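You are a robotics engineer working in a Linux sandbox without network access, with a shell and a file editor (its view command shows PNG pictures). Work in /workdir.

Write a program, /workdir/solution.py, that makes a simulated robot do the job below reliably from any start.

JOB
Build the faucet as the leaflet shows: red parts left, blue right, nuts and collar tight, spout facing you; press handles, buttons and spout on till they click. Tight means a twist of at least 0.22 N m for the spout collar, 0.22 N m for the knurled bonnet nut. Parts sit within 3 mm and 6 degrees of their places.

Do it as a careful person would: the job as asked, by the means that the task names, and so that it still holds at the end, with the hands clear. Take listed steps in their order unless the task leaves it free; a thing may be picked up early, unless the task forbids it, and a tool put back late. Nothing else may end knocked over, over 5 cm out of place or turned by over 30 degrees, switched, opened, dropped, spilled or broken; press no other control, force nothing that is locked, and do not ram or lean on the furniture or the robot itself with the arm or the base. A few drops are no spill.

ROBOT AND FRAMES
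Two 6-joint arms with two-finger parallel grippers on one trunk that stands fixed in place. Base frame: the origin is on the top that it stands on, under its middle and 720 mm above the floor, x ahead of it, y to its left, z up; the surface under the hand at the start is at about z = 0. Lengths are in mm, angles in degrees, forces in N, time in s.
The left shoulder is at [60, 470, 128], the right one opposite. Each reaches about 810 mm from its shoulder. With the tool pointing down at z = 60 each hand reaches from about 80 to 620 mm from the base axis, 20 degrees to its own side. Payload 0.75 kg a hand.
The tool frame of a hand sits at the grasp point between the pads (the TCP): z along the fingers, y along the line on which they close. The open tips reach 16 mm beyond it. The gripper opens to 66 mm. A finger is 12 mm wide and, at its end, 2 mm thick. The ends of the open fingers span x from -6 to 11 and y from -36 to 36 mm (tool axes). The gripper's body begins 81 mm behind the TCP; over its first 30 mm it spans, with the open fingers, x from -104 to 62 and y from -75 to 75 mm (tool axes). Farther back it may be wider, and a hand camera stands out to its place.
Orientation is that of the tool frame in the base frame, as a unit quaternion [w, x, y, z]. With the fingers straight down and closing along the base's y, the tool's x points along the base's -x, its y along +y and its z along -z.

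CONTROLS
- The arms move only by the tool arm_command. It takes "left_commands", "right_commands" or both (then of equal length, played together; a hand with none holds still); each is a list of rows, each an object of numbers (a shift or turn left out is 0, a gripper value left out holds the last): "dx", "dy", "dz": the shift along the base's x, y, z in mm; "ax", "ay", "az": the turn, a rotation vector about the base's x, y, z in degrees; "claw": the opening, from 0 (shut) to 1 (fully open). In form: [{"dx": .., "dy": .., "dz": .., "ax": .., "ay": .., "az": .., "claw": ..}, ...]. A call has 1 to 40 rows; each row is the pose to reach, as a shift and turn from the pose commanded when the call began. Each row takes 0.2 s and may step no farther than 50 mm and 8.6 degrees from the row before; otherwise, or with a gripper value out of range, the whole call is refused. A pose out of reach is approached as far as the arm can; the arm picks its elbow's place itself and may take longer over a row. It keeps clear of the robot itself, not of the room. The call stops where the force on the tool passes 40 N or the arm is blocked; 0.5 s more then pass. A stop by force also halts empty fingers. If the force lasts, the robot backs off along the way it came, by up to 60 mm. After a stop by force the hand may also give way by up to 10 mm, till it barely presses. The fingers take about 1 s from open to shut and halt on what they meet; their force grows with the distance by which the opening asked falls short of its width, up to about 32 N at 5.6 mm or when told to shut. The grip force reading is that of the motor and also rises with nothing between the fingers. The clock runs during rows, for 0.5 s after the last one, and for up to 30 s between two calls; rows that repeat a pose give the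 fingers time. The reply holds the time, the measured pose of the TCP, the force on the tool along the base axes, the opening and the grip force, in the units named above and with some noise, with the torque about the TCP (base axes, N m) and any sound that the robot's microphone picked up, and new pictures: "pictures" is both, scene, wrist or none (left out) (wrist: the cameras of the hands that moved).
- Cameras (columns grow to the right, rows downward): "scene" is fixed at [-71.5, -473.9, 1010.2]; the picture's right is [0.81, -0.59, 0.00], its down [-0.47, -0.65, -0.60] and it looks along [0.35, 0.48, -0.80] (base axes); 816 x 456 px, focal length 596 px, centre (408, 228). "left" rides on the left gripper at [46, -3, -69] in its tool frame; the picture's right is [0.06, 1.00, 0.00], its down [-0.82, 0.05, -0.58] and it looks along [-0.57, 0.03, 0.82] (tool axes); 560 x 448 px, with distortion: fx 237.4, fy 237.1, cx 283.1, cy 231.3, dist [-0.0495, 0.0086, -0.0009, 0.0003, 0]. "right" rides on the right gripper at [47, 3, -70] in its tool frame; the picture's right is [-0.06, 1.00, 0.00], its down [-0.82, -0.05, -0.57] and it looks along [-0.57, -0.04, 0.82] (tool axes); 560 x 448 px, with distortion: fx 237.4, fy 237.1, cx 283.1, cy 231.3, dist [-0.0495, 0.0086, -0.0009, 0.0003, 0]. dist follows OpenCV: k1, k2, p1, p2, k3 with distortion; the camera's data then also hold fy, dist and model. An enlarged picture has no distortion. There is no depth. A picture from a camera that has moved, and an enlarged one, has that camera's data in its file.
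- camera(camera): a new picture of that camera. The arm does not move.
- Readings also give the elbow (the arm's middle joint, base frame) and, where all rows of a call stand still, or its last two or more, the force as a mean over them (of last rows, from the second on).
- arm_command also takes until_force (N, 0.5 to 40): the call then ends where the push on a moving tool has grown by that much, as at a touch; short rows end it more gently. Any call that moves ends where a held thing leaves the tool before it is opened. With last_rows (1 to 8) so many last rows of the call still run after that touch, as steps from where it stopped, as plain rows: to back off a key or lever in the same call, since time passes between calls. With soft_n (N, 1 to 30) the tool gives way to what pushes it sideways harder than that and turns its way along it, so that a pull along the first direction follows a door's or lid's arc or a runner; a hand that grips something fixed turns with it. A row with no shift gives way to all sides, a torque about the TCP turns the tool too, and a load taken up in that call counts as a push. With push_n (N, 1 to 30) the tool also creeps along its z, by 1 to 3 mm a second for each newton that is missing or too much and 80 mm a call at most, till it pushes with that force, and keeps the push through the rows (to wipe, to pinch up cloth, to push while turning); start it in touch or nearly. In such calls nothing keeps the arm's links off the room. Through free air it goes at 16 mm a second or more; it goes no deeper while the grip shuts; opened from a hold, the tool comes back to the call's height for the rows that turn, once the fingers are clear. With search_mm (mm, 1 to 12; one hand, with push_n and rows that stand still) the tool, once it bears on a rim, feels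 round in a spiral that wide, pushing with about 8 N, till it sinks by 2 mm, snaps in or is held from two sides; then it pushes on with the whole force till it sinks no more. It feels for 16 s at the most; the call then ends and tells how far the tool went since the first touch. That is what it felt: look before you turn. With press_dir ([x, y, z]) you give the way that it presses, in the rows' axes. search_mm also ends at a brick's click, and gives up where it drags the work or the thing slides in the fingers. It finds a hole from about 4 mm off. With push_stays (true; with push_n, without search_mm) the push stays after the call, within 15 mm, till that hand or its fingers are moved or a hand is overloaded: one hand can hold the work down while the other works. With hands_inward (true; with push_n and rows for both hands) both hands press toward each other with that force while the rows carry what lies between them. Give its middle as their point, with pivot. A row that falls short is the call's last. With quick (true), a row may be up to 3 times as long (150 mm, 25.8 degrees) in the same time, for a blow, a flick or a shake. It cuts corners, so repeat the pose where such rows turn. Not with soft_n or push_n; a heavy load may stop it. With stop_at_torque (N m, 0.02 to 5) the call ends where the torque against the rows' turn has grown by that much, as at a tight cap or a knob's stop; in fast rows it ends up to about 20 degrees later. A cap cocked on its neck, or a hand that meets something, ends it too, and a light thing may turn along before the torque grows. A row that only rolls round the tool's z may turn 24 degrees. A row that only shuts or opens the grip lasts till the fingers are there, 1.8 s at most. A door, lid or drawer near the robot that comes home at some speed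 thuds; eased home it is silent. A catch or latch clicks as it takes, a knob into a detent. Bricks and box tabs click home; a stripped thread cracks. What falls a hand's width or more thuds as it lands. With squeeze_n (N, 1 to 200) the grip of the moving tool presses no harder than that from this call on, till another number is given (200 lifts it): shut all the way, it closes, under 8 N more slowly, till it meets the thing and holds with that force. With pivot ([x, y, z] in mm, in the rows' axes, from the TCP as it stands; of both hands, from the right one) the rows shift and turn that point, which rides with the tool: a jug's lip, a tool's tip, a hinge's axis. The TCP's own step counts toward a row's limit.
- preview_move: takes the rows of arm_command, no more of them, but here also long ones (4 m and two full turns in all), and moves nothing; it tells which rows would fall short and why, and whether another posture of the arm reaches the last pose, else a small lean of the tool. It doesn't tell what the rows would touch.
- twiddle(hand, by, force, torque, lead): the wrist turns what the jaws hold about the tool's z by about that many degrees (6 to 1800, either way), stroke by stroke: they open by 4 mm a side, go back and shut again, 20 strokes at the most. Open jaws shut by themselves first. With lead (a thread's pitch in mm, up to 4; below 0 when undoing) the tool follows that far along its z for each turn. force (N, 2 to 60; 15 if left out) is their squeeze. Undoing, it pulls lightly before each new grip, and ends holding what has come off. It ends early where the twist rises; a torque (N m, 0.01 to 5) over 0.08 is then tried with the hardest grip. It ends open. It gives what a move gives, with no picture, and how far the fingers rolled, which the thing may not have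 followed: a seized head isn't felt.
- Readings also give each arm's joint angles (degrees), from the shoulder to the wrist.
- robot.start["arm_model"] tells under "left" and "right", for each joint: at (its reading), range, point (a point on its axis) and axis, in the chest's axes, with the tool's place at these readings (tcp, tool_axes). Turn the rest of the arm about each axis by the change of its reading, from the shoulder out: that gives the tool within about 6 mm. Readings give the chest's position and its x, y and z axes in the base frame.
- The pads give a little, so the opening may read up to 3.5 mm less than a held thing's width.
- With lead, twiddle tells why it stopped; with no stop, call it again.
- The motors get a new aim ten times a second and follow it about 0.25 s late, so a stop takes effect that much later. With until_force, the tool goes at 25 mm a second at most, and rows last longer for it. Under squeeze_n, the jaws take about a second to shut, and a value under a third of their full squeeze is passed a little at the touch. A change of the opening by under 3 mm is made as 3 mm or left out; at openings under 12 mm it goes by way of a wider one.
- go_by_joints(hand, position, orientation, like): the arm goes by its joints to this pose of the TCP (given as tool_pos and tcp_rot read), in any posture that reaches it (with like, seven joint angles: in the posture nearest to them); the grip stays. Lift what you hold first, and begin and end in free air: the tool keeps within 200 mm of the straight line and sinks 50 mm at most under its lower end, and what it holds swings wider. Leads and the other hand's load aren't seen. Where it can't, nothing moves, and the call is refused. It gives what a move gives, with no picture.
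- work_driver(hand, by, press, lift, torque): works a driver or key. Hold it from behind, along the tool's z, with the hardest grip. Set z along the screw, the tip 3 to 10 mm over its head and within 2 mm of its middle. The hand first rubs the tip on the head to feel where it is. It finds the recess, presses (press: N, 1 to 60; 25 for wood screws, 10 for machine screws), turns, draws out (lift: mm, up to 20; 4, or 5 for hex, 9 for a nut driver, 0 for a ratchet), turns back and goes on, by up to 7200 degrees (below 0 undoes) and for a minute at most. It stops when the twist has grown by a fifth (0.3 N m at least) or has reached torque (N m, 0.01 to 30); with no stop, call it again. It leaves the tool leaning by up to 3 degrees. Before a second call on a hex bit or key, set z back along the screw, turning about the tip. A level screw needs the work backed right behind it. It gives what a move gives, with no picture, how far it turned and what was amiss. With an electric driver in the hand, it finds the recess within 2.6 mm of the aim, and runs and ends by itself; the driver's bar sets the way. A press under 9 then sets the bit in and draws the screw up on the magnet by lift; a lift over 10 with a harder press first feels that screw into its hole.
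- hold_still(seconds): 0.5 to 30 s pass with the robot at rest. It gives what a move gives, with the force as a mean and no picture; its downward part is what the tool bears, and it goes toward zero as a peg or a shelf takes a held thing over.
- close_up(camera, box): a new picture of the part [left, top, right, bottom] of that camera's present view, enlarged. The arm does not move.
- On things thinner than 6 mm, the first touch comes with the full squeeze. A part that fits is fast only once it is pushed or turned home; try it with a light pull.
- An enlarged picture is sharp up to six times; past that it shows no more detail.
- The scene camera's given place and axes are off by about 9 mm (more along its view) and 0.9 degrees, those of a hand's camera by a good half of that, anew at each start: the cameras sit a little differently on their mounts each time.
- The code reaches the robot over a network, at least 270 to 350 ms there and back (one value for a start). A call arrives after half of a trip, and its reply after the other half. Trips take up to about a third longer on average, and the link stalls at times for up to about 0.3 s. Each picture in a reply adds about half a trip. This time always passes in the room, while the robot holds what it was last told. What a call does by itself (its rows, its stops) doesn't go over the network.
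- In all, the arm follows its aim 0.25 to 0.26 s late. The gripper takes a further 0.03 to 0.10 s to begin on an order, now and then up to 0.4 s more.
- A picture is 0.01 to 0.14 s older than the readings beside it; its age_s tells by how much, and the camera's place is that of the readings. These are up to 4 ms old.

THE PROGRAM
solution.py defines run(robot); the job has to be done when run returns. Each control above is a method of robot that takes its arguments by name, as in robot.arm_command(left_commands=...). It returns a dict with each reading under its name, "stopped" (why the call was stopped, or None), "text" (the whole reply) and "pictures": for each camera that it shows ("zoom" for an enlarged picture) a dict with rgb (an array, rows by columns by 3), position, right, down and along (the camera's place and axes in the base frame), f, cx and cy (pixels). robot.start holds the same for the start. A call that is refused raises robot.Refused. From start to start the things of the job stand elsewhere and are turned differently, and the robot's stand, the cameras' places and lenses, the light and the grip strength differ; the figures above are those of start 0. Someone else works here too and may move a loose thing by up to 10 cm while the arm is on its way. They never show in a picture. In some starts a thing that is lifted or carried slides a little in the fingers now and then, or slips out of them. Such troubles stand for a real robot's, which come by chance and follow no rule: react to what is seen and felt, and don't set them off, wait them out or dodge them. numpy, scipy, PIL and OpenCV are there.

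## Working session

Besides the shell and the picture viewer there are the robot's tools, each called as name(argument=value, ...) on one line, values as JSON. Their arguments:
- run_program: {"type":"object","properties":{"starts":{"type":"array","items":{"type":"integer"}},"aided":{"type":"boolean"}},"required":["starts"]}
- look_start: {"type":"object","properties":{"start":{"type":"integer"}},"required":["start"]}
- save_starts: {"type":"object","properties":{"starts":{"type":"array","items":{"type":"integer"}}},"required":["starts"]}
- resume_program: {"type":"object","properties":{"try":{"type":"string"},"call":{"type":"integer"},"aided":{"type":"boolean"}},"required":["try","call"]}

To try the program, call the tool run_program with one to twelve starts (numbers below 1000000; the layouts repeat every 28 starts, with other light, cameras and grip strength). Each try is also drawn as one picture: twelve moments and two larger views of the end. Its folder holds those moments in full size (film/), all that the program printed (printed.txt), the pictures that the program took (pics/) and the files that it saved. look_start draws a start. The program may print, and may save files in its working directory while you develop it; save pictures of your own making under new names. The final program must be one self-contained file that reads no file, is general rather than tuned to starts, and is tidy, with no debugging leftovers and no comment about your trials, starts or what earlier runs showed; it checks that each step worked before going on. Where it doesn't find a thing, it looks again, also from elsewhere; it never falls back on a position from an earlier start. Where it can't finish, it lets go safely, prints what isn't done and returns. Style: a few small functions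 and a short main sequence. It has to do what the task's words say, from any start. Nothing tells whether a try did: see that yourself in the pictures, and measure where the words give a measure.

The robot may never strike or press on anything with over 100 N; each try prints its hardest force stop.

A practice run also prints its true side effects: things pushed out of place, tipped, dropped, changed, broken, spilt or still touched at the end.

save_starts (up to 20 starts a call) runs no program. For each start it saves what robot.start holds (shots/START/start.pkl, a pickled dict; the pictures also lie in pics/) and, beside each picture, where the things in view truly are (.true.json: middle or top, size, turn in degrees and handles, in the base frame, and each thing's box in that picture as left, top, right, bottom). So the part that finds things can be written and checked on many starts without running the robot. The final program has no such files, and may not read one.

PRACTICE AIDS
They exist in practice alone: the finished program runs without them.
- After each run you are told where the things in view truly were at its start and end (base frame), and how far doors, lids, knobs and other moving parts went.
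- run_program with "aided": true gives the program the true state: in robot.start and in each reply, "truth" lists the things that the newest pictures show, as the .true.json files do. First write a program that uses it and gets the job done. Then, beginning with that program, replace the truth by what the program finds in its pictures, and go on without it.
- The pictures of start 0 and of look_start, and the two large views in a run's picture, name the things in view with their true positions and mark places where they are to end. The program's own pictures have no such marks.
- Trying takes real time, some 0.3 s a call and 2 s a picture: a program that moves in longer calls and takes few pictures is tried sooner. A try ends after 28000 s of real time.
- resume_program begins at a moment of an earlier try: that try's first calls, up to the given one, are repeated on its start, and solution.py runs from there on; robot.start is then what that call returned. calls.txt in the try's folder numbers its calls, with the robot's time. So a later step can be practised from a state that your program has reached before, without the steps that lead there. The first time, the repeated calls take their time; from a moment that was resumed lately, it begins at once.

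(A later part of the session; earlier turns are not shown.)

```bash
cd /workdir; cat dev/src/h_plan.py dev/src/i_handle.py
```

```text
# ---------------------------------------------------------------- planning grips

LIFT = 28       # how high a load is over a place when it moves sideways


@dataclass(eq=False)
class Grip:
    """The poses of tool and pads in a thing's frame, and how far the hand backs off to be clear of the thing."""
    tool: np.ndarray
    pads: np.ndarray
    depth: float
    width: float
    opening: float
    cost: float


@dataclass
class Move:
    cost: float
    arm: Arm = None
    grip: Grip = None
    source: np.ndarray = None
    goal: np.ndarray = None


def backed(tool, distance):
    return tool @ pose((0, 0, -distance))


def grip_on(kind, spin, lean, height, width, aside=0, spare=25, cost=0, shift=None):
    """A grip at a height on a thing. The shift leads from the middle of the contact to the TCP."""
    pads = pose((0, aside, height), (0, 0, spin))
    tool = pads @ about('y', lean) @ DOWN @ pose(shift or (-kind.offset, 0, -8))
    depth = 45 if kind is SPOUT and lean else max(kind.height - height, 0) + 12
    return Grip(tool, pads, depth, width, min(width + spare, FULL_OPENING), cost)


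def spout_grips():
    """Grips from the side on the spout's riser that keep the hand off its bend."""
    bend = cKDTree(SPOUT.cloud)
    for lean, spin in grid((-30, -40, -52, -64), range(60, 301, 15)):
        grip = grip_on(SPOUT, spin, lean, 112, SPOUT.grip[1], cost=(lean / 20) ** 2)
        finger = FINGER + (0, grip.opening / 2, 0)
        if all(clearance(bend, carry(backed(grip.tool, back), np.vstack([finger, finger * (1, -1, 1), HAND]))) > 9
               for back in (0, 20, 45)):
            yield grip


@functools.cache
def grips(kind, upright=True):
    """The ways to hold a thing, the best first. The plate can also be taken by the web beside its middle hole."""
    if not upright:
        found = [grip_on(kind, kind.spins[0], sign * lean, *kind.waist, cost=abs(lean - 90) / 15, shift=(-4, 0, -13))
                 for sign, lean in grid((1, -1), (35, 45, 55, 66, 78, 90, 102, 114, 125, 135))]
    else:
        found = [grip_on(kind, spin, lean, *kind.grip, cost=abs(lean / 6) ** 1.5)
                 for spin, lean in grid(kind.spins, [0] if kind is SPOUT else (0, 12, -12, 24, -24, 34, -34))]
    if kind is SPOUT:
        found += spout_grips()
    if kind is PLATE:
        found += [grip_on(kind, spin, lean, 11, 11.7, aside, 16, 3 - lean / 4)
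                  for spin, lean, aside in grid((0, 180), (0, -12), (21.5, -21.5))]
    return sorted(found, key=lambda grip: grip.cost)


def awkwardness(arm, obstacles, tool, opening):
    """A cost for a pose of the hand. It is high near obstacles, near the arm's own foot, which the robot gives a
    wide berth, near poses already tried for this step, and with the wrist twisted."""
    points, joints = arm.body(tool, opening), arm.joints_for(tool)
    gaps = np.minimum(obstacles.query(points, distance_upper_bound=45)[0], points[:, 2] + 6)
    gaps[2 * len(FINGER):] -= 9
    berth = norm(points - np.r_[arm.shoulder[:2], 20], axis=1).min()
    return ((3 * np.exp(-gaps / 2) + 0.01 * np.exp(-gaps / 12)).sum() + np.exp((128 - berth) / 5)
            + sum(3 for other in arm.tried if norm(difference(tool, other)) < 20)
            + abs(joints[3]) / 100 + (joints[5] / 200) ** 2)


class Site:
    """A place where a thing is taken up or put down, with the height that it needs over that."""

    def __init__(self, obstacles, kind, frame, lift):
        self.obstacles, self.kind, self.frame, self.lift = obstacles, kind, frame, lift

    @functools.cache
    def handiest(self, arm, grip):
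        """The least cost of a grip among the turns that the thing allows, and its frame turned so."""
        best = np.inf, self.frame
        for angle in range(0, 360, self.kind.period):
            turned = self.frame @ about('z', angle)
            tool = turned @ grip.tool
            tools = tool, backed(tool, grip.depth + 25), raised(tool, self.lift)
            if abs(tool[2, 1]) < 0.12 and tool[2, 2] < -0.3 and all(map(arm.reaches, tools)):
                stretch = (55 / min(arm.joints_for(tool)[2] for tool in tools)) ** 6
                cost = stretch + sum(awkwardness(arm, self.obstacles, tool, grip.opening) for tool in tools[:2])
                best = min(best, (cost + self.hidden(arm, tools[1]), turned), key=lambda option: option[0])
        return best

    def hidden(self, arm, tool):
        """A cost for whatever lies between the camera and a toppled thing."""
        if not self.kind.rest(self.frame):
            return 0
        sight = np.linspace(self.kind.middle(self.frame), (tool @ arm.mount())[:3, 3], 40)[4:]
        return 20 * np.exp(-clearance(self.obstacles, sight) / 5)


def best_move(world, source, goals, most=np.inf):
    """The cheapest move from a site to any of some others. One on the spot must not wind the wrist past its end."""
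    best = Move(most)
    for grip, arm, goal in itertools.product(grips(source.kind, not source.kind.rest(source.frame)), world.arms, goals):
        if grip.cost < best.cost and grip.cost + source.handiest(arm, grip)[0] < best.cost:
            (first, start), (second, end) = source.handiest(arm, grip), goal.handiest(arm, grip)
            wound = abs(arm.joints_for(end @ grip.tool) - arm.joints_for(start @ grip.tool)).max()
            if wound < 170 or norm(end[:3, 3] - start[:3, 3]) > 1:
                best = min(best, Move(grip.cost + first + second, arm, grip, start, end), key=lambda move: move.cost)
    return best


def free_spots(obstacles, thing, lean):
    """Roomy sites on the table between the arms and near a thing. The spout can only be turned where it stands."""
    kind, spots, chosen = thing.kind, [], []
    if kind is SPOUT:
        return [Site(obstacles, kind, swivelled(thing.pose, angle), 0) for angle in (60, -60, 90, -90, 120, -120)]
    bearings = range(0, 360, 45) if 0 < lean < 180 else range(0, kind.period, 15)
    for x, y, bearing in grid(range(120, 480, 20), range(-500, 501, 20), bearings):
        frame = kind.resting((x, y, 0), bearing, lean)
        room = clearance(obstacles, carry(frame, kind.cloud[::4]), 110 if kind.rest(thing.pose) else 45)
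        if room > 12:
            spots.append((frame, room - np.hypot(x - 60, 470 + abs(y)) / 5, room - norm(frame[:3, 3] - thing.pose[:3, 3]) / 5))
    for merit, count in ((1, 5), (2, 7)) if not kind.rest(thing.pose) else ((1, 10), (2, 24)):
        for frame, *_ in sorted(spots, key=lambda spot: -spot[merit]):
            if len(chosen) < count and all(norm(difference(frame, other)) > 50 for other in chosen):
                chosen.append(frame)
    return [Site(obstacles, kind, frame, LIFT) for frame in chosen]


def plan(world, thing, place, lift):
    """The next move of a thing, and whether that is to its place. Else it goes to a spot where it can be gripped
    better, or where it is set down a quarter turn nearer to upright."""
    obstacles, kind = world.obstacles([thing]), thing.kind
    source, lean = Site(obstacles, kind, thing.pose, LIFT + kind.sunk), kind.rest(thing.pose)
    goals = free_spots(obstacles, thing, kind.rests[kind.rests.index(lean) - 1]) if lean else [Site(obstacles, kind, place, lift)]
    best = direct = best_move(world, source, goals)
    detour = 1 if kind is SPOUT else 6
    for spot in free_spots(obstacles, thing, lean) if direct.cost > detour + 3 else ():
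        later = detour + best_move(world, spot, goals, best.cost).cost
        move = best_move(world, source, [spot], best.cost - later)
        if move.arm:
            best, move.cost = move, move.cost + later
    if best.arm is None:
        raise Trouble(f'there is no way to move the {kind.name}')
    return best, best is direct and not lean


# ---------------------------------------------------------------- picking and placing

HEAVY = 4.2     # N as read, which is more than the spout weighs


def look_at(arm, thing):
    return arm.zoom(thing.cloud(), 22)


def recognise(world, arm, thing):
    """Makes sure from near by that a small part is what it seemed from afar, and rests as it seemed to."""
    kind, view = thing.kind, look_at(arm, thing)
    foot = np.r_[kind.middle(thing.pose)[:2], thing.cloud()[:, 2].min()]
    tries = [(other, thing.pose if other is kind else pose(foot)) for other in dict.fromkeys(KIT)
             if other.colour == kind.colour and other.waist]
    found = identify(view, tries, 1)
    if not found:
        raise Lost(thing, 'is not where it was seen')
    if found.kind is not kind or abs(found.pose[:3, 2] - thing.pose[:3, 2]).max() > 0.3:
        world.forget(thing)
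        world.add(found)
        raise Trouble(f'the {kind.name} is not what it seemed')


def approach(arm, thing, grip):
    """Brings the open fingers round a thing from just above it, looking at it on the way."""
    for shift in (6, 2, 2, 2):
        fit = fit_resting(look_at(arm, thing), thing.kind, thing.pose, shift)
        if fit.share < 0.24:
            raise Lost(thing, 'is not where it was seen')
        thing.pose = fit.pose
        if shift < 6 and norm((inv(thing.pose @ grip.tool) @ arm.tool())[:2, 3]) < 2:
            break
        arm.settle(*(backed(thing.pose @ grip.tool, grip.depth + more) for more in (24, 0)))
    arm.grip = grip
    arm.slide(backed(thing.pose @ grip.tool, 5), 6)
    arm.slide(thing.pose @ grip.tool, 2)
    if norm(difference(arm.tool(), thing.pose @ grip.tool)[:3]) > 6:
        raise Trouble(f'the hand does not get to the {thing.kind.name}')


def feel_load(arm):
    arm.load.pose = arm.load_pose()
    if not arm.feels(arm.grip):
        raise Lost(arm.load, 'is not between the fingers')


def check_load(arm):
    """Makes sure that the load is still between the fingers, and measures how it has slid or swung there."""
    feel_load(arm)
    kind, view, pads = arm.load.kind, look_at(arm, arm.load), arm.grip.pads
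    spread = 1.5, 0.7, 2, 0.2, 2, {15: 0, 90: 1.5, 360: 0.1}[kind.period]
    best = fit_thing(view, kind, arm.load_pose(), spread, pads)
    if best.share < 0.55:
        slips = [pose((0, 0, -slide)) for slide in (5, 10)] + [about('y', swing) for swing in (6, -6, 12, -12)]
        frames = [arm.tool() @ inv(arm.grip.tool)] + [arm.load_pose() @ pads @ slip @ inv(pads) for slip in slips]
        other = max((fit_thing(view, kind, frame, spread, pads) for frame in frames), key=lambda fit: fit.score)
        best = other if other.score > 1.2 * best.score else best
    if best.share > 0.35:
        arm.hold = inv(arm.tool()) @ best.pose


def take(world, thing, move):
    arm, grip, thing.pose = move.arm, move.grip, move.source
    arm.tried += [move.source @ grip.tool, move.goal @ grip.tool]
    travel(world, arm, backed(thing.pose @ grip.tool, grip.depth + 25), grip.opening)
    if thing.kind.waist:
        recognise(world, arm, thing)
    approach(arm, thing, grip)
    arm.set_opening(0, squeeze_n=HARDEST)
    arm.load, arm.hold, arm.origin = thing, inv(arm.tool()) @ thing.pose, thing.pose
    arm.free_level = thing.pose[2, 3] + thing.kind.sunk + LIFT
    feel_load(arm)


def draw_out(arm):
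    """Draws the spout out of its hole. It has to be upright for that, or it binds and takes the block along, which
    shows in its weight. The joints' friction cancels between a move up and one down."""
    upright, forces = pose(carry(arm.origin, (0, 0, 15)) - (0, 0, 15), (0, 0, heading(arm.origin[:, 0]))), []
    for height in (0, 22, 11):
        arm.slide(raised(upright, height) @ inv(arm.hold), 2)
        forces.append(arm.reading('force')[2])
    if np.mean(forces[1:]) < -HEAVY:
        arm.slide(upright @ inv(arm.hold), 2)
        arm.load.pose = arm.origin
        let_go(arm)
        raise Trouble('the spout binds in its hole')
    arm.slide(raised(upright, SPOUT.sunk + 5) @ inv(arm.hold), 2)


def lift(arm):
    """Raises the load till it is seen to be free of what it stood on or in."""
    for _ in range(3):
        arm.slide(raised(arm.tool(), max(arm.free_level - arm.load_pose()[2, 3], 0)), 6)
        check_load(arm)
        if arm.load_pose()[2, 3] > arm.free_level - 14:
            break


def hover(world, arm, place):
    """Lifts the load and brings it to just over a place."""
    lift(arm)
    travel(world, arm, raised(place, LIFT) @ inv(arm.hold))
    arm.free_level = place[2, 3] + LIFT
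    check_load(arm)
    arm.settle(*(raised(place, height) @ inv(arm.hold) for height in (25, 4)))
    feel_load(arm)


def press(arm, force, rows=3, **options):
    return arm.send([np.zeros(6)] * rows, push_n=force, press_dir=[0, 0, -1], **options)


def lower(arm, place, short=3):
    """Lets the load down to a place, or a little short of it, feeling for the way in wherever it meets something."""
    def height():
        return arm.load_pose()[2, 3] - place[2, 3]

    searches = 0
    for _ in range(25):
        start = height()
        if start < 1 or arm.load.clicked or not arm.feels(arm.grip):
            return
        aim = max(start - 6, -1)
        arm.slide(raised(place, aim) @ inv(arm.hold), 2.5)
        if height() > max((start + aim) / 2, 1):
            start = height()
            press(arm, 5, 5)
            if height() > start - 1.5 and arm.feels(arm.grip):
                if searches:
                    check_load(arm)
                if height() < short:
                    return
                searches += 1
                if searches > 3 or tilt(arm.load_pose()) > 9:
                    break
                if press(arm, 8, search_mm=3 + searches)['stopped']:
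                    place = pose(difference(arm.load_pose(), place)[:3] * (1, 1, 0)) @ place
    raise Trouble(f'the {arm.load.kind.name} does not go on')


def let_go(arm):
    """Eases off, opens the fingers and draws them back."""
    if arm.load and arm.feels(arm.grip):
        press(arm, 1)
    arm.set_opening(arm.grip.opening)
    start, depth, arm.load = arm.tool(), arm.grip.depth, None
    for distance in (8, depth + 5, depth + 25):
        arm.slide(backed(start, distance), 6)
    arm.grip = None


def put_aside(world, arm, spot):
    """Sets the load down on the table, or turns the spout where it stands."""
    thing = arm.load
    if thing.kind is SPOUT:
        turn = wrap(heading(spot[:, 0]) - heading(thing.pose[:, 0]))
        arm.follow([arm.joints_for(swivelled(arm.origin, angle) @ inv(arm.hold)) for angle in np.linspace(0, turn, 9)[1:]], 5)
        thing.pose = swivelled(arm.origin, turn)
    else:
        hover(world, arm, spot)
        press(arm, 2, 6)
        thing.pose = moved(spot, difference(arm.load_pose(), spot) * (1, 1, 0, 0, 0, 1))
    let_go(arm)


def put_back(world, arm):
    """Returns the load to where it was taken. Failing that, it is lowered till it rests on something."""
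    try:
        hover(world, arm, raised(arm.origin, arm.load.kind.sunk))
        lower(arm, arm.origin)
        arm.load.pose = arm.origin
    except Trouble:
        for _ in range(4):
            feel_load(arm)
            press(arm, 2, 25)
    let_go(arm)


def sight_spout(world, spout):
    """Finds which way the upright spout points, from where all of it can be seen."""
    arm = world.arms[int(spout.pose[1, 3] < 0)]
    travel(world, arm, viewpoint(world, arm, carry(spout.pose, (30, 0, 150)), 240, 25), FULL_OPENING)
    for angles in ([0], range(0, 360, 20)):
        frames = [swivelled(spout.pose, angle) for angle in angles]
        view = arm.zoom(np.vstack([carry(frame, SPOUT.cloud) for frame in frames]))
        fit = max((fit_thing(view, SPOUT, frame, (4, 4, 1.5, 0.7, 0.7, 7)) for frame in frames), key=lambda fit: fit.score)
        if fit.share > 0.45:
            spout.pose = fit.pose
            return
    raise Lost(spout, 'is not where it was seen')


def fetch(world, thing, place, lift):
    """Gets a thing into a hand that can put it at a place, by way of other spots if need be."""
    for _ in range(7):
        if thing.kind is SPOUT:
            sight_spout(world, thing)
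        move, direct = plan(world, thing, place, lift)
        take(world, thing, move)
        if direct and thing.kind is SPOUT:
            draw_out(move.arm)
        if direct:
            return move
        put_aside(world, move.arm, move.goal)
    raise Trouble(f'the {thing.kind.name} could not be brought within reach')
```

```bash
cd /workdir; cat dev/src/j_build.py; echo ------; cat dev/body_full.py; echo -----; cat dev/body_drop.py
```

```text
# ---------------------------------------------------------------- fitting the parts

TIGHT = 0.4                         # N m as read, which includes the wrist's friction
RUN_DOWN, RUN_TURN = 5.5, 1100      # how far a ring sinks along its thread, and turns for that
STROKE = 130                        # of the wrist, to either side
SHORT = {'loose': 0, 'thread': RUN_DOWN, 'snap': 3, 'lock': 3}      # how far over home a part comes to rest


@dataclass
class Seat:
    """Where a part goes. Heights are those of its foot over the slab."""
    kind: Kind
    along: float
    home: float
    entry: float            # where it first meets the work
    joint: str = 'loose'
    turn: float = 0

    def pose(self, world):
        return world.slab @ pose((0, self.along, self.home), (0, 0, self.turn))


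SEATS = [Seat(PLATE, 0, 0, 40, turn=90), Seat(COLLAR, 0, 12, 40, 'thread'),
         Seat(RED_CARTRIDGE, SIDE, 2, 27), Seat(BLUE_CARTRIDGE, -SIDE, 2, 27),
         *(Seat(NUT, along, 12.5, 68, 'thread') for along in (SIDE, -SIDE)),
         *(Seat(DOME, along, 12, 68) for along in (SIDE, -SIDE)),
         *(Seat(HANDLE, along, 46, 68, 'snap') for along in (SIDE, -SIDE)),
         Seat(RED_BUTTON, SIDE, 73, 80, 'snap'), Seat(BLUE_BUTTON, -SIDE, 73, 80, 'snap'),
         Seat(SPOUT, 0, 11, 40, 'lock', 180)]


def sight_on_seat(arm, kind, place, rise):
    """Fits a part to a new picture of its place. It may have caught on the way there, by up to a rise."""
    view, spin = arm.zoom(carry(place, kind.cloud), 22 + rise / 2), {15: 0, 90: 25, 360: 4}[kind.period]
    fits = [fit_thing(view, kind, place, (2, 2, 3, 3, 3, spin))]
    for height in np.arange(4, rise + 4, 8) if fits[0].share < 0.42 else ():
        fits.append(fit_thing(view, kind, raised(place, height), (2, 2, 3, 8, 8, spin)))
    return max(fits, key=lambda fit: fit.score)


def choose(world, seat):
    """The loose part for a seat; of a pair, one that is on it already, or else the one on that side."""
    wanted, place = [BLOCK if seat.kind is SPOUT else seat.kind], seat.pose(world)
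    if world.missing(wanted) and world.lost_at is not None and norm(world.lost_at[:2] - place[:2, 3]) < 60:
        arm = world.arms[int(place[1, 3] < 0)]
        travel(world, arm, viewpoint(world, arm, place[:3, 3], 200, 10), FULL_OPENING)
        fit = sight_on_seat(arm, seat.kind, place, seat.entry - seat.home)
        if fit.share > 0.45:
            world.add(Thing(seat.kind, fit.pose))
    if world.missing(wanted):
        search(world, wanted, world.lost_at)
    loose = [thing for thing in world.things if thing.kind is seat.kind and not thing.fitted]
    if not loose:
        raise Trouble(f'the {seat.kind.name} was not found')
    return max(loose, key=lambda thing: (norm(difference(thing.pose, place)[:2]) < 25, thing.pose[1, 3] * seat.along))


def put_on(world, arm, entry, place, short):
    """Lets the load down from where it meets the work to its place. If it catches, that side of it swings up,
    and it is brought on again a little farther to that side."""
    for attempts_left in range(4 if arm.load.kind is SPOUT else 2, -1, -1):
        try:
            hover(world, arm, entry)
            return lower(arm, place, short)
        except Trouble:
            if not attempts_left or not arm.feels(arm.grip):
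                raise
            shift = pose(np.clip(arm.load_pose()[:3, 2] * (-8, -8, 0), -1.5, 1.5))
            entry, place = shift @ entry, shift @ place


def press_home(arm):
    """Presses the load down, harder and harder, till it clicks."""
    for force in (12, 20, 28):
        if not arm.load.clicked and arm.feels(arm.grip):
            press(arm, force, 8)


def inspect(arm, thing, place, rise):
    """Looks whether a part sits at a place."""
    fit = sight_on_seat(arm, thing.kind, place, rise)
    if fit.share < 0.3:
        raise Lost(thing, 'is not on its seat')
    off, thing.pose = difference(fit.pose, place), fit.pose
    if norm(off[:2]) > 4 or off[2] > 5 or norm(off[3:5]) > 6:
        raise Trouble(f'the {thing.kind.name} does not sit right')


def fit_part(world, seat):
    """Puts a part on its seat, and returns it."""
    thing, rise = choose(world, seat), seat.entry - seat.home
    move = fetch(world, thing, seat.pose(world), rise + LIFT)
    arm, place = move.arm, raised(move.goal, SHORT[seat.joint])
    put_on(world, arm, raised(move.goal, rise), place, 8 if seat.joint == 'loose' else 3)
    if seat.joint == 'snap':
        press_home(arm)
    thing.pose = place
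    let_go(arm)
    if not thing.clicked and thing.kind is not SPOUT:
        inspect(arm, thing, place, rise)
    if seat.joint == 'snap' and not thing.clicked:
        raise Trouble(f'the {thing.kind.name} did not click')
    thing.pose, thing.fitted = move.goal if thing.clicked else place, True
    return thing


def nip(arm):
    """Turns a snug ring on in small steps with the hardest grip; true once the twist is high enough."""
    arm.set_opening(0, squeeze_n=HARDEST)
    for _ in range(14):
        arm.roll(5, rest=3)
        if arm.reading('moment')[2] > TIGHT:
            return True
        if arm.joints()[5] > HIGHEST[5] - 5:
            break
    return False


def tighten(world, thing):
    """Runs a ring down its thread, stroke by stroke, till it is tight."""
    grip, site = grips(thing.kind)[0], Site(world.obstacles([thing]), thing.kind, thing.pose, 0)
    arm = min(world.arms, key=lambda arm: site.handiest(arm, grip)[0])
    thing.pose = site.handiest(arm, grip)[1]
    travel(world, arm, backed(thing.pose @ grip.tool, grip.depth + 25), grip.opening)
    approach(arm, thing, grip)
    for _ in range(12):
        start = arm.tool(np.r_[arm.joints_for(thing.pose @ grip.tool)[:5], -STROKE])
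        arm.slide(backed(arm.tool(), 24))
        arm.settle(backed(start, 24), start, 2)
        arm.set_opening(0, squeeze_n=15)
        if not arm.feels(grip):
            raise Trouble(f'the {thing.kind.name} is not on its thread')
        snug = arm.roll(2 * STROKE, stop_at_torque=0.15)['stopped']
        before, thing.turned = thing.turned, thing.turned + arm.joints()[5] + STROKE
        thing.pose = raised(thing.pose, np.ptp(np.minimum([before, thing.turned], RUN_TURN)) * -RUN_DOWN / RUN_TURN)
        if snug and thing.turned < 0.7 * RUN_TURN:
            arm.roll(-35)
        elif snug and nip(arm):
            return let_go(arm)
        arm.set_opening(grip.opening)
    raise Trouble(f'the {thing.kind.name} does not get tight')


def lock_spout(world, spout):
    """Swivels the spout on its shank till it faces the robot, and only then presses it home, since that locks it."""
    for _ in range(4):
        if spout.clicked:
            return
        sight_spout(world, spout)
        turn = wrap(heading(-world.slab[:, 0]) - heading(spout.pose[:, 0]))
        source, goal = (Site(world.obstacles([spout]), SPOUT, swivelled(spout.pose, angle), 0) for angle in (0, turn))
        move = best_move(world, source, [goal])
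        if move.arm is None:
            break
        take(world, spout, move)
        if abs(turn) > 2.5:
            put_aside(world, move.arm, move.goal)
        else:
            press_home(move.arm)
            let_go(move.arm)
    if not spout.clicked:
        raise Trouble('the spout is not pressed home facing the robot')


# ---------------------------------------------------------------- the job

def free_hands(world):
    """Puts back a loose part that a hand still holds, opens the fingers and draws them clear."""
    for arm in world.arms:
        if arm.load and not arm.feels(arm.grip):
            arm.load.pose = arm.load_pose()
            world.forget(arm.load)
        elif arm.load and not arm.load.fitted:
            put_back(world, arm)
        if arm.grip:
            let_go(arm)


def persist(world, step, *arguments):
    """Does a step. After a mishap it frees the hands and does the step again."""
    for arm in world.arms:
        arm.tried = []
    for attempts_left in range(11, -1, -1):
        try:
            free_hands(world)
            return step(world, *arguments)
        except Trouble as trouble:
            if isinstance(trouble, Lost):
                world.forget(trouble.thing)
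            if not attempts_left:
                raise
            print(f'Trying again: {trouble}.')


def finish(world):
    for arm in world.arms:
        park(world, arm)


def build(world, seat):
    thing = persist(world, fit_part, seat)
    if seat.joint == 'thread':
        persist(world, tighten, thing)
    if seat.joint == 'lock':
        persist(world, lock_spout, thing)


def run(robot):
    world, to_do = World(robot), list(SEATS)
    try:
        persist(world, survey)
        while to_do:
            build(world, to_do[0])
            to_do.pop(0)
    except Trouble as trouble:
        print(f'Giving up: {trouble}. Not done: {", ".join(seat.kind.name for seat in to_do)}.')
    with contextlib.suppress(Trouble):
        persist(world, finish)
------
AIDED=False
def _draw(r,arm):
    if r is None: dbg('  DRAW')
wrapf(F,'draw_out',_draw)
def main(R):
    w=World(R); todo=list(SEATS)
    try:
        persist(w,survey); H.snapshot(w,'surveyed'); dbg('SURVEY',[(t.kind.name,t.pose[:3,3].round().tolist()) for t in w.things],w.missing())
        for i,seat in enumerate(SEATS):
            build(w,seat); H.snapshot(w,str(i))
    except Trouble as t: F.print('GIVING UP',t)
    persist(w,finish)
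-----
import os
AIDED=True
START=int(os.getcwd().split('start')[-1]) if 'start' in os.getcwd() else 0
rng=np.random.default_rng(START); DROP=[0]
def _draw(r,arm):
    if r is None: dbg('  DRAW')
wrapf(F,'draw_out',_draw)
_hover=F.hover
def hover2(w,s,place):
    if DROP[0]:
        DROP[0]=0; F.lift(s); a=rng.random()*6.3; k=s.load.kind; up=rng.choice([rng.random()*86,86])
        turn=rng.random()*(8 if k in(SPOUT,PLATE) else 50)*min(1,up/60)
        goal=moved(s.tool(),np.r_[0,0,up,turn*np.cos(a),turn*np.sin(a),0])
        s.slide(goal if s.reaches(goal) and clearance(w.obstacles([s.load]),s.body(goal,66))>15 else raised(s.tool(),up),20)
        at=s.load_pose()[:3,3]; s.set_opening(66); s.send([np.zeros(6)]*12); s.set_opening(0)
        tr=truth_of(k,at); dbg('DROPPED',k.name,'turn %.0f'%turn,at,'truth',tr)
        if k is SPOUT:
            s.load=None; s.grip=None; s.set_opening(66); s.slide(raised(s.tool(),40)); H.snapshot(w,'spoutdrop')
            for out,roll in ((10,0),(0,70)):
                F.travel(w,s,F.viewpoint(w,s,np.array(tr[0],float),330,out,0,roll)); H.TAG[0]='spoutlying'; s.view(s.picture()); s.zoom(np.array(tr[0])+grid((-120,120),(-120,120),[0]))
            raise SystemError
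        raise Trouble('dropped on purpose')
    return _hover(w,s,place)
F.hover=hover2
def main(R):
    w=World(R)
    try:
        persist(w,survey); H.snapshot(w,'surveyed')
        for i,seat in enumerate(SEATS):
            DROP[0]=seat.kind is SPOUT or rng.random()<(0.8 if seat.kind is HANDLE else 0.55)
            build(w,seat); H.snapshot(w,str(i)); dbg('DONE',seat.kind.name)
    except Trouble as t: F.print('GIVING UP',t)
    except SystemError: return
    persist(w,finish)
```

```bash
cd /workdir; cat dev/lg; cat dev/run_head.py dev/run_mech.py dev/run_find.py; cat dev/off.py; cat dev/sheet.py dev/fits.py
```

```text
#!/bin/bash
# lg RUNDIRGLOB 'from pattern' 'regex' [n]
grep -A3000 -m1 -E "$2" /workdir/runs/$1/dbg.txt | grep -v IDENT | grep -E "$3" | sed -E 's/ M \[[^]]*\]//; s/ [0-9]+s\]/]/; s/ +/ /g; s/the (right|left) tool went since the first touch/w/; s/ \{\}//g' | cut -c1-190 | head -${4:-60}
import sys; sys.path.insert(0,'/workdir/dev')
import harness as H, faucet as F, numpy as np, traceback, time, stub
from harness import dbg
from faucet import *
def first(w,kind): return [t for t in w.things if t.kind is kind and not t.fitted][0]
def rel(w,T): return difference(inv(w.slab)@T,pose())
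def st(arm): return f"open {arm.opening():.1f} gf {float(arm.reading('grasp_force')):.1f} F {arm.reading('force')} M {arm.reading('moment')}"
def say(r): return r['text'].split('left_tool_pos')[0].replace('\n',' | ')[:400]
def run(robot):
    R=H.attach(F,robot); t0=time.time()
    try: main(R)
    except Exception: dbg(traceback.format_exc())
    dbg('real',time.time()-t0); H.finish()
def tail(r): return {k:v for k,v in r.items() if k in('heard','fingers rolled','strokes') or 'went since' in k}
def wrapf(owner,name,after):
    old=getattr(owner,name)
    def f(*a,**k):
        pre=after(None,*a,**k); r=old(*a,**k); after((r,pre),*a,**k); return r
    setattr(owner,name,f)
def _settle(r,s,a,b,*k):
    if r is None: return H.REC.n
    dbg('   settle',H.REC.n-r[1],difference(s.tool(),b))
def _slide(r,s,g,*a,**k):
    if r is None: return s.tool()
    dbg('      slide',difference(g,r[1])[:3],'miss',difference(s.tool(),g),'F',s.reading('force'),tail(r[0]))
def _press(r,arm,force,*a,**k):
    if r is None: return arm.tool(),H.REC.t
    dbg('   press',force,k,'%.0fs'%(H.REC.t-r[1][1]),'went',difference(arm.tool(),r[1][0]),st(arm),tail(r[0]))
def _check(r,arm):
    if r is None: return arm.hold
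    dbg('   load',arm.load.kind.name,'change',difference(arm.hold,r[1]),'vs nominal',difference(arm.hold,inv(arm.grip.tool)),st(arm))
def _plan(r,w,thing,*a):
    if r is None: H.TAG[0]=thing.kind.name; return time.time()
    m,direct=r[0]; dbg('PLAN',thing.kind.name,thing.pose[:3,3],m.arm.side,direct,'cost %.1f'%m.cost,'lean %.0f'%(180-tilt(m.grip.tool)),m.goal[:3,3],'tilts %.0f>%.0f'%(tilt(thing.pose),tilt(m.goal)),'%.1fs'%(time.time()-r[1]))
wrapf(F.Arm,'settle',_settle); wrapf(F.Arm,'slide',_slide); wrapf(F,'press',_press); wrapf(F,'check_load',_check); wrapf(F,'plan',_plan)
_run=run
from faucet import *
run=_run

def truth_of(kind,near):
    tr=H.REC._r.close_up(camera='scene',box=[0,0,816,456]).get('truth') or []; H.REC.n+=1
    c=[t for t in tr if stub.NAMES.get(t['name']) is kind]
    return min([(t['centre'],t['yaw'],t['tilt'],t['foot_top_z']) for t in c],key=lambda t:norm(np.array(t[0][:2])-near[:2]),default=None)
QUIET=[0]
def _measure(r,view,kind,frame,spread,*a):
    if r is None: return
    f=r[0]
    if QUIET[0]: H.FITS.append((kind.name[-4:]+'%d'%kind.rest(frame),f.share,f.score))
    else: dbg('    measure v',len(H.VIEWS)-1,kind.name,np.array(spread),'share %.2f'%f.share,f.count,'moved',difference(f.pose,frame))
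    if hasattr(view,'index'): H.VIEWS[view.index].setdefault('fits',[]).append((kind.name,frame,f.pose,f.share,f.count))
def _inspect(r,arm,thing,*a):
    if r is None: return
    if AIDED: dbg('  INSPECT',thing.kind.name,thing.pose[:3,3],'truth',truth_of(thing.kind,thing.pose[:3,3]))
def _link(r,s,control,**k):
    if r is not None and control=='twiddle':
        a=k['hand']; dbg('   twiddle',k['by'],tail(r[0]),r[0][a+'_tool_pos'],r[0][a+'_joint angles'][-1])
def _take(r,w,thing,move):
    if r is not None: dbg('  TOOK',thing.kind.name,st(move.arm),move.arm.joints().round())
def _lower(r,arm,place,*a):
    d=difference(arm.load_pose(),place); dbg('  LOWER','from' if r is None else 'to',d,arm.joints().round() if r is None else '')
AIDED=True
wrapf(F,'fit_thing',_measure); wrapf(F,'inspect',_inspect); wrapf(F.Link,'__call__',_link); wrapf(F,'take',_take); wrapf(F,'lower',_lower)
def _roll(r,s,angle,*a,**k):
    if r is None: return s.tool()
    dbg('     roll %.0f'%angle,'went',difference(s.tool(),r[1])[:3],'z %.1f tilt %.1f'%(s.tool()[2,3],180-tilt(s.tool())),'j6 %.0f'%s.joints()[5],st(s),tail(r[0]))
wrapf(F.Arm,'roll',_roll)
F.print=lambda *a: (dbg('PRINT',*a),print(*a))
def _ident(r,view,tries,doubt):
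    if r is None: H.FITS.clear(); QUIET[0]=1; return len(H.VIEWS),time.time()
    QUIET[0]=0; H.VIEWS[-1].update(tries=[(k.name,g) for k,g in tries],tag='id '+tries[0][0].colour); best={}
    for n,sh,sc in H.FITS: best[n]=max(best.get(n,(0,0)),(sc,sh))
    t=r[0]; dbg('  IDENT v',len(H.VIEWS)-1,tries[0][0].colour,tries[0][1][:2,3],'->',t and (t.kind.name,t.kind.rest(t.pose),t.pose[:3,3].round()),' '.join(f'{n}:{sh:.2f}/{sc:.0f}' for n,(sc,sh) in best.items()),'%.1fs'%(time.time()-r[1][1]))
def _scan(r,w,arm,*a):
    if r is None: H.TAG[0]='scan'; return
    dbg('SCAN',arm.side,arm.tool()[:3,3],arm.joints(),'sees',r[0].sum(),'wall',w.wall,'missing',[k.name for k in w.missing()])
H.FITS=[]
wrapf(F,'identify',_ident); wrapf(F,'scan',_scan)
def score(R,w):
    T=stub.things_from(stub.all_truth(R)); out=[]
    for t in w.things:
        c=[o for o in T if o.kind is t.kind]
        if not c: out.append(t.kind.name+' ?'); continue
        o=min(c,key=lambda o:norm(o.pose[:2,3]-t.pose[:2,3])); d=difference(t.pose,o.pose)
        out.append(f"{t.kind.name} {norm(d[:2]):.0f},z{d[2]:.0f}"+('' if t.kind.round and t.kind is not LEAFLET else f",a{wrap(d[5],t.kind.period if t.kind is not LEAFLET else 360):.0f}"))
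    dbg('SCORE','; '.join(out),'MISSING',[k.name for k in w.missing()],'wall',w.wall,'slab',w.slab[:2,3],'views',len(H.VIEWS))
def _slab(r,w,arm,p):
    if r is None: H.TAG[0]='slab'; return
    dbg('slab',arm.side,r[0],w.slab is not None and w.slab[:2,3],arm.joints())
wrapf(F,'sight_slab',_slab)
"""offline helpers"""
import sys,pickle,time; sys.path.insert(0,'/workdir/dev')
import numpy as np, cv2, build
build_src=build.source(); open('/workdir/dev/faucet.py','w').write(build_src)
import faucet as F
from faucet import *
from mont import mont
np.set_printoptions(precision=2,suppress=True,linewidth=190)
import glob
def rundir(n):
    a,_,b=str(n).partition(':'); return glob.glob(f'/workdir/runs/{int(a):03d}_start{b or "*"}')[0]
def metas(n): return pickle.load(open(rundir(n)+'/views.pkl','rb'))
def logs(n): return pickle.load(open(rundir(n)+'/log.pkl','rb'))
def state(n,name):
    import harness
    return harness.load(rundir(n)+f'/state_{name}.pkl')[1]
def getview(n,m,arm=None):
    p=dict(m['pic']); p['rgb']=cv2.imread(f"{rundir(n)}/v/{m['i']}.png")[...,::-1]
    tool=arm.tool(m['joints']) if arm else m['tool']
    v=View(p,tool@arm.mount() if arm else m['eye']); v.tool=tool
    for s in(1,-1): v.cover(carry(tool,(FINGER_OUTLINE+(0,m['opening']/2,0))*(1,s,1)))
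    if 'dist' in p: v.free[-20:]=0
    return v
def draw(v,model,T,im=None,reach=3):
    im=v.rgb.astype(np.uint8).copy() if im is None else im; rows,px,n=v.trace(model,T); off,ok,seen=find_edges(v,rows,px,n,reach)
    for u,k,o,g,s in zip(px,n,off,ok,seen):
        c=(0,255,0) if g and abs(o)<1 else (255,255,0) if g else (255,0,255) if s else (90,90,255)
        if abs(u).max()<2000: cv2.line(im,tuple(int(x) for x in np.round(u*16)),tuple(int(x) for x in np.round((u+2.5*k)*16)),c,1,cv2.LINE_AA,4)
    return im
"""sheet.py RUN [first last] : montage of the views of a run"""
from off import *
n=sys.argv[1]; M=metas(n)
sel=[int(a) for a in sys.argv[2].split(',')] if len(sys.argv)>2 and ',' in sys.argv[2] else range(int(sys.argv[2]),min(int(sys.argv[3]),len(M))) if len(sys.argv)>3 else range(len(M))
ims=[cv2.imread(f"{rundir(n)}/v/{i}.png")[...,::-1] for i in sel]
c=4 if len(ims)>6 else 3 if len(ims)>4 else 2
mont(ims,c,'/workdir/out/s.jpg',[f"{i} {M[i]['tag']}" for i in sel],(400,320) if c==4 else (520,416))
"""fits.py RUN i,j,k : draw the logged fits (guess in blue, best fit coloured)"""
from off import *
n=sys.argv[1]; M=metas(n); sel=[int(a) for a in sys.argv[2].split(',')]
K={k.name:k for k in vars(F).values() if isinstance(k,Kind)}
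ims=[];lab=[]
for i in sel:
    v=getview(n,M[i]); fs=M[i].get('fits',[])
    if fs:
        f=max(fs,key=lambda f:f[3]*f[4]); im=draw(v,K[f[0]].edges,f[2]); lab.append(f'{i} {f[0]} {f[3]:.2f}/{f[4]}')
    else: im=v.rgb.astype(np.uint8); lab.append(str(i))
    ims.append(im)
c=4 if len(ims)>6 else 3 if len(ims)>4 else 2
mont(ims,c,'/workdir/out/s.jpg',lab,(400,320) if c==4 else (520,416))
```

```bash
cd /workdir; for s in 112 113 115 117 119 122 127 129 130 133; do echo "=== $s"; grep -E "DROPPED|GIVING|Trying" runs/042_start$s/printed.txt | cut -c1-170 | awk '{k=$0; sub(/^[^A-Za-z]*/,"",k); if(k==p){n++} else {if(n)print "   x" n+1; print; n=0}; p=k} END{if(n)print "   x" n+1}' | tail -14; done
```

```text
=== 112
Trying again: the red cartridge is not between the fingers.
Trying again: dropped on purpose.
   x6
Trying again: the right arm was stopped: stopped in row 3 (right hand): the force on the tool passed its limit at 46 N (the readings are from after the stop); the command
Trying again: the right arm was stopped: stopped in row 3 (right hand): the force on the tool passed its limit at 48 N (the readings are from after the stop); the command
Trying again: the handle is not between the fingers.
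Trying again: the right arm was stopped: stopped in row 2 (right hand): the force on the tool passed its limit at 46 N (the readings are from after the stop); the command
Trying again: the right arm was stopped: stopped in row 2 (right hand): the force on the tool passed its limit at 47 N (the readings are from after the stop); the command
Trying again: the right arm was stopped: stopped in row 2 (right hand): the force on the tool passed its limit at 57 N (the readings are from after the stop); the command
Trying again: the right arm was stopped: stopped in row 2 (right hand): the force on the tool passed its limit at 47 N (the readings are from after the stop); the command
Trying again: the right arm was stopped: stopped in row 2 (right hand): the force on the tool passed its limit at 55 N (the readings are from after the stop); the command
Trying again: the right arm was stopped: stopped in row 2 (right hand): the force on the tool passed its limit at 52 N (the readings are from after the stop); the command
Trying again: the right arm was stopped: stopped in row 2 (right hand): the force on the tool passed its limit at 54 N (the readings are from after the stop); the command
GIVING UP the right arm was stopped: stopped in row 2 (right hand): the force on the tool passed its limit at 53 N (the readings are from after the stop); the commanded p
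=== 113
Trying again: dropped on purpose.
   x3
Trying again: the hand does not get to the blue cartridge.
   x10
GIVING UP the hand does not get to the blue cartridge
=== 115
Trying again: dropped on purpose.
   x2
Trying again: the hand does not get to the blue cartridge.
   x10
GIVING UP the hand does not get to the blue cartridge
=== 117
Trying again: dropped on purpose.
   x6
Trying again: the handle is not between the fingers.
   x10
GIVING UP the handle is not between the fingers
=== 119
Trying again: dropped on purpose.
Trying again: the dome is not where it was seen.
Trying again: dropped on purpose.
Trying again: the dome is not what it seemed.
Trying again: there is no way to move the dome.
   x10
GIVING UP there is no way to move the dome
=== 122
Trying again: dropped on purpose.
   x4
Trying again: the dome is not where it was seen.
Trying again: dropped on purpose.
   x2
Trying again: the red button is not what it seemed.
Trying again: the hand does not get to the red button.
   x4
Trying again: dropped on purpose.
Trying again: the blue button did not click.
Trying again: the blue button is not what it seemed.
Trying again: the blue button did not click.
=== 127
Trying again: dropped on purpose.
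Trying again: the deck plate is not between the fingers.
Trying again: the collar is not where it was seen.
Trying again: dropped on purpose.
   x4
Trying again: the handle is not between the fingers.
   x10
GIVING UP the handle is not between the fingers
=== 129
Trying again: dropped on purpose.
   x2
Trying again: the nut is not between the fingers.
Trying again: dropped on purpose.
   x2
Trying again: the handle is not between the fingers.
   x2
Trying again: dropped on purpose.
   x3
Trying again: the blue button is not what it seemed.
=== 130
Trying again: dropped on purpose.
   x3
Trying again: the hand does not get to the red cartridge.
   x10
GIVING UP the hand does not get to the red cartridge
=== 133
Trying again: dropped on purpose.
   x2
Trying again: the hand does not get to the handle.
   x2
Trying again: the handle is not between the fingers.
Trying again: the right arm was stopped: stopped in row 3 (right hand): the force on the tool passed its limit at 49 N (the readings are from after the stop); the command
Trying again: the hand does not get to the handle.
Trying again: the right arm was stopped: stopped in row 24 (right hand): the force on the tool passed its limit at 46 N (the readings are from after the stop); the comman
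Trying again: the left arm was stopped: stopped in row 3 (left hand): the force on the tool passed its limit at 46 N (the readings are from after the stop); the commanded
Trying again: the left arm was stopped: stopped in row 4 (left hand): the force on the tool passed its limit at 46 N (the readings are from after the stop); the commanded
Trying again: the hand does not get to the handle.
   x2
GIVING UP the hand does not get to the handle
```

```bash
cd /workdir; grep -n "DROPPED handle" runs/042_start1*/dbg.txt | cut -c1-220; dev/lg 042_start117 'DROPPED handle' 'DROPPED|PLAN|measure|PRINT|TOOK|slide' 44
```

```text
runs/042_start112/dbg.txt:626:[824 1824s] DROPPED handle turn 1 [166.8  -38.52  76.62] truth ([152.0, -120.0, 17.0], 158.0, 0, [0.0, 34.0])
runs/042_start112/dbg.txt:672:[876 1924s] DROPPED handle turn 5 [ 512.99 -330.92   33.91] truth ([431.0, -392.0, 17.0], -15.0, 180, [0.0, 34.0])
runs/042_start117/dbg.txt:673:[937 2115s] DROPPED handle turn 3 [390.2  -17.07  31.32] truth ([417.0, -34.0, 19.0], 31.0, 61, [-25.0, 63.0])
runs/042_start122/dbg.txt:588:[804 1876s] DROPPED handle turn 6 [ 273.42 -415.35   54.75] truth ([271.0, -417.0, 17.0], 13.0, 0, [0.0, 34.0])
runs/042_start127/dbg.txt:592:[774 1718s] DROPPED handle turn 11 [ 368.01 -486.49   95.89] truth ([386.0, -429.0, 19.0], 8.0, 61, [-25.0, 63.0])
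runs/042_start129/dbg.txt:797:[1004 2270s] DROPPED handle turn 48 [ 239.69 -594.6   105.47] truth ([157.0, -655.0, 19.0], -2.0, 61, [-25.0, 63.0])
runs/042_start133/dbg.txt:437:[601 1325s] DROPPED handle turn 25 [ 389.5  -491.52  111.83] truth ([473.0, -494.0, 17.0], 178.0, 180, [0.0, 34.0])
[937] DROPPED handle turn 3 [390.2 -17.07 31.32] truth ([417.0, -34.0, 19.0], 31.0, 61, [-25.0, 63.0])
[937] PRINT Trying again: dropped on purpose.
[939] slide [-1.87 1.04 7.71] miss [ 0.96 -0.03 -0.01 0.04 0.11 0.15] F [ 4.1 -6.6 -4.6]
[940] slide [-4. 1.72 12.54] miss [-0.05 0.5 -1.3 0.18 0.2 0.25] F [ 3. -4.4 -4.1]
[941] slide [-4.62 2.1 20.57] miss [ 2.31 -3.09 6.11 -1. -0.57 0.13] F [ 5. -8.1 -3.4]
[944] PLAN handle [402.22 -23.3 10.96] left False cost 12.3 lean 90 [400. 14.94 10.92] tilts 62>62 15.1s
[947] measure v 211 handle [ 6. 6. 0.5 0.3 0.3 21. ] share 0.54 103 moved [-0.22 -2.19 1.49 -0.1 0.31 -1.12]
[951] measure v 212 handle [2. 2. 0.5 0.3 0.3 7. ] share 0.44 83 moved [-0.91 3.2 -2.79 0.29 -0.05 0.09]
[955] measure v 213 handle [2. 2. 0.5 0.3 0.3 7. ] share 0.53 100 moved [ 1.38 -1.36 -0.49 -0.11 0.22 0.25]
[956] slide [ 6.39 -4.8 -14.43] miss [-1.37 0.63 -1.87 0.3 -0.01 0.19] F [-6.6 10.2 1. ]
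[957] slide [ 3.32 -1.9 -2.56] miss [ 0.49 -0.54 1.37 -0.2 -0.15 0.05] F [-5.6 9.3 2. ]
[958] PRINT Trying again: the handle is not between the fingers.
[960] slide [-3.12 2.09 7.06] miss [-0.24 1.85 0.51 0.22 0.14 0.45] F [ 9. -13.9 -3.5]
[961] slide [-6.4 2.59 14.5 ] miss [ 1.05 0.73 0.45 0. -0.09 0.21] F [ 8.2 -14. -4.2]
[962] slide [-8.85 4.49 17.21] miss [-0.83 -0.32 0.26 -0.12 -0.18 -0.12] F [ 8.7 -13.4 -2.9]
[965] PLAN handle [402.45 -23.66 10.89] left False cost 14.2 lean 90 [400. 14.94 10.92] tilts 61>62 19.4s
[969] measure v 219 handle [ 6. 6. 0.5 0.3 0.3 21. ] share 0.68 139 moved [-0.74 -1.2 -0.77 -0.47 -0.21 -0.95]
[976] measure v 220 handle [2. 2. 0.5 0.3 0.3 7. ] share 0.64 132 moved [-0.26 1.44 -2.16 -0.62 0.53 -0.47]
[983] measure v 221 handle [2. 2. 0.5 0.3 0.3 7. ] share 0.68 140 moved [ 0.32 -0.38 -0.08 0.02 -0.23 -0.01]
[984] slide [ 5.39 -3.65 -13.25] miss [ 0.15 -0.64 0.86 -0.52 0.11 0.09] F [-3.8 6.2 3.3]
[985] slide [ 1.85 -0.76 -5.22] miss [-0.64 0.98 -1.84 0.18 0.26 0.14] F [-7.1 10.7 0.2]
[986] PRINT Trying again: the handle is not between the fingers.
[988] slide [-3.22 2.22 6.98] miss [0.66 2.32 1.57 0.18 0.05 0.14] F [ 8.7 -13.4 -4.9]
[989] slide [-7.5 2.41 13.25] miss [ 0.18 -0.34 -0.7 0.16 0.08 0.05] F [ 7.5 -13.1 -3.4]
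[990] slide [-8.23 5.89 18.14] miss [-0.93 1.35 0.29 -0.05 -0.16 0.33] F [ 7.6 -11.3 -3. ]
[994] PLAN handle [402.18 -22.11 10.89] right False cost 15.0 lean 90 [ 474.94 -360. 10.92] tilts 61>62 20.1s
[999] measure v 227 handle [ 6. 6. 0.5 0.3 0.3 21. ] share 0.60 122 moved [ 1.59 -0.76 0.42 -0.38 -0.63 0.02]
[1003] measure v 228 handle [2. 2. 0.5 0.3 0.3 7. ] share 0.58 121 moved [-0.98 0.55 -1.27 -0.37 0.06 -0.08]
[1004] slide [ 5.33 -3.86 -14.69] miss [-0.27 0.08 0.61 -0.01 -0.22 0.16] F [1.9 3.9 4.2]
[1005] slide [ 2.32 -1.46 -4.95] miss [-0.87 -0.44 -2.39 -0.16 0.22 -0.33] F [0. 2.5 2.9]
[1006] PRINT Trying again: the handle is not between the fingers.
[1008] slide [-3.24 2.23 6.97] miss [ 1.3 1.36 4.67 0.41 -0.36 -0.02] F [ 0.4 -0.6 -5.2]
[1009] slide [-8.17 3.38 10.13] miss [ 1.5 -0.13 2.16 0.13 -0.09 -0.23] F [ 0.2 -0.6 -4.8]
[1010] slide [-9.59 5.71 15.26] miss [-0.15 -0.76 -1.77 -0.04 0.06 -0.25] F [ 0.9 -0.2 -5.2]
[1015] PLAN handle [400.89 -23.03 11.08] left False cost 16.2 lean 90 [400. -45.06 10.92] tilts 64>62 8.6s
[1018] measure v 234 handle [ 6. 6. 0.5 0.3 0.3 21. ] share 0.43 82 moved [ 2.4 -2.12 -0.42 0.21 -0.33 -1.44]
[1025] measure v 235 handle [2. 2. 0.5 0.3 0.3 7. ] share 0.46 87 moved [-0.59 1.31 -1.95 -0.27 -1.05 0.55]
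[1032] measure v 236 handle [2. 2. 0.5 0.3 0.3 7. ] share 0.52 97 moved [ 0.04 -0.31 0.11 -0.2 -0.69 0.2 ]
[1033] slide [ 5.29 -3.6 -14.27] miss [ 0.59 1.28 -1.33 0.65 0.52 0.14] F [-7.2 10.5 1. ]
[1034] slide [ 1.37 -2.61 -3.07] miss [-0.15 1.1 -2.23 0.12 -0.01 -0.05] F [-2.2 3.5 3.3]
[1035] PRINT Trying again: the handle is not between the fingers.
[1037] slide [-3.15 2.1 7.05] miss [ 2.01 -0.62 6.32 -0.82 -0.24 0.16] F [ 9.3 -13.1 -4.1]
[1038] slide [-8.7 5.08 8.66] miss [-0.71 -0.32 -0.19 -0.15 -0.31 0.03] F [ 9.4 -14. -4. ]
[1039] slide [-7.16 5.57 17.81] miss [-0.39 0.52 -0.09 0.18 0.52 0.29] F [ 8.6 -12.5 -2.7]
```

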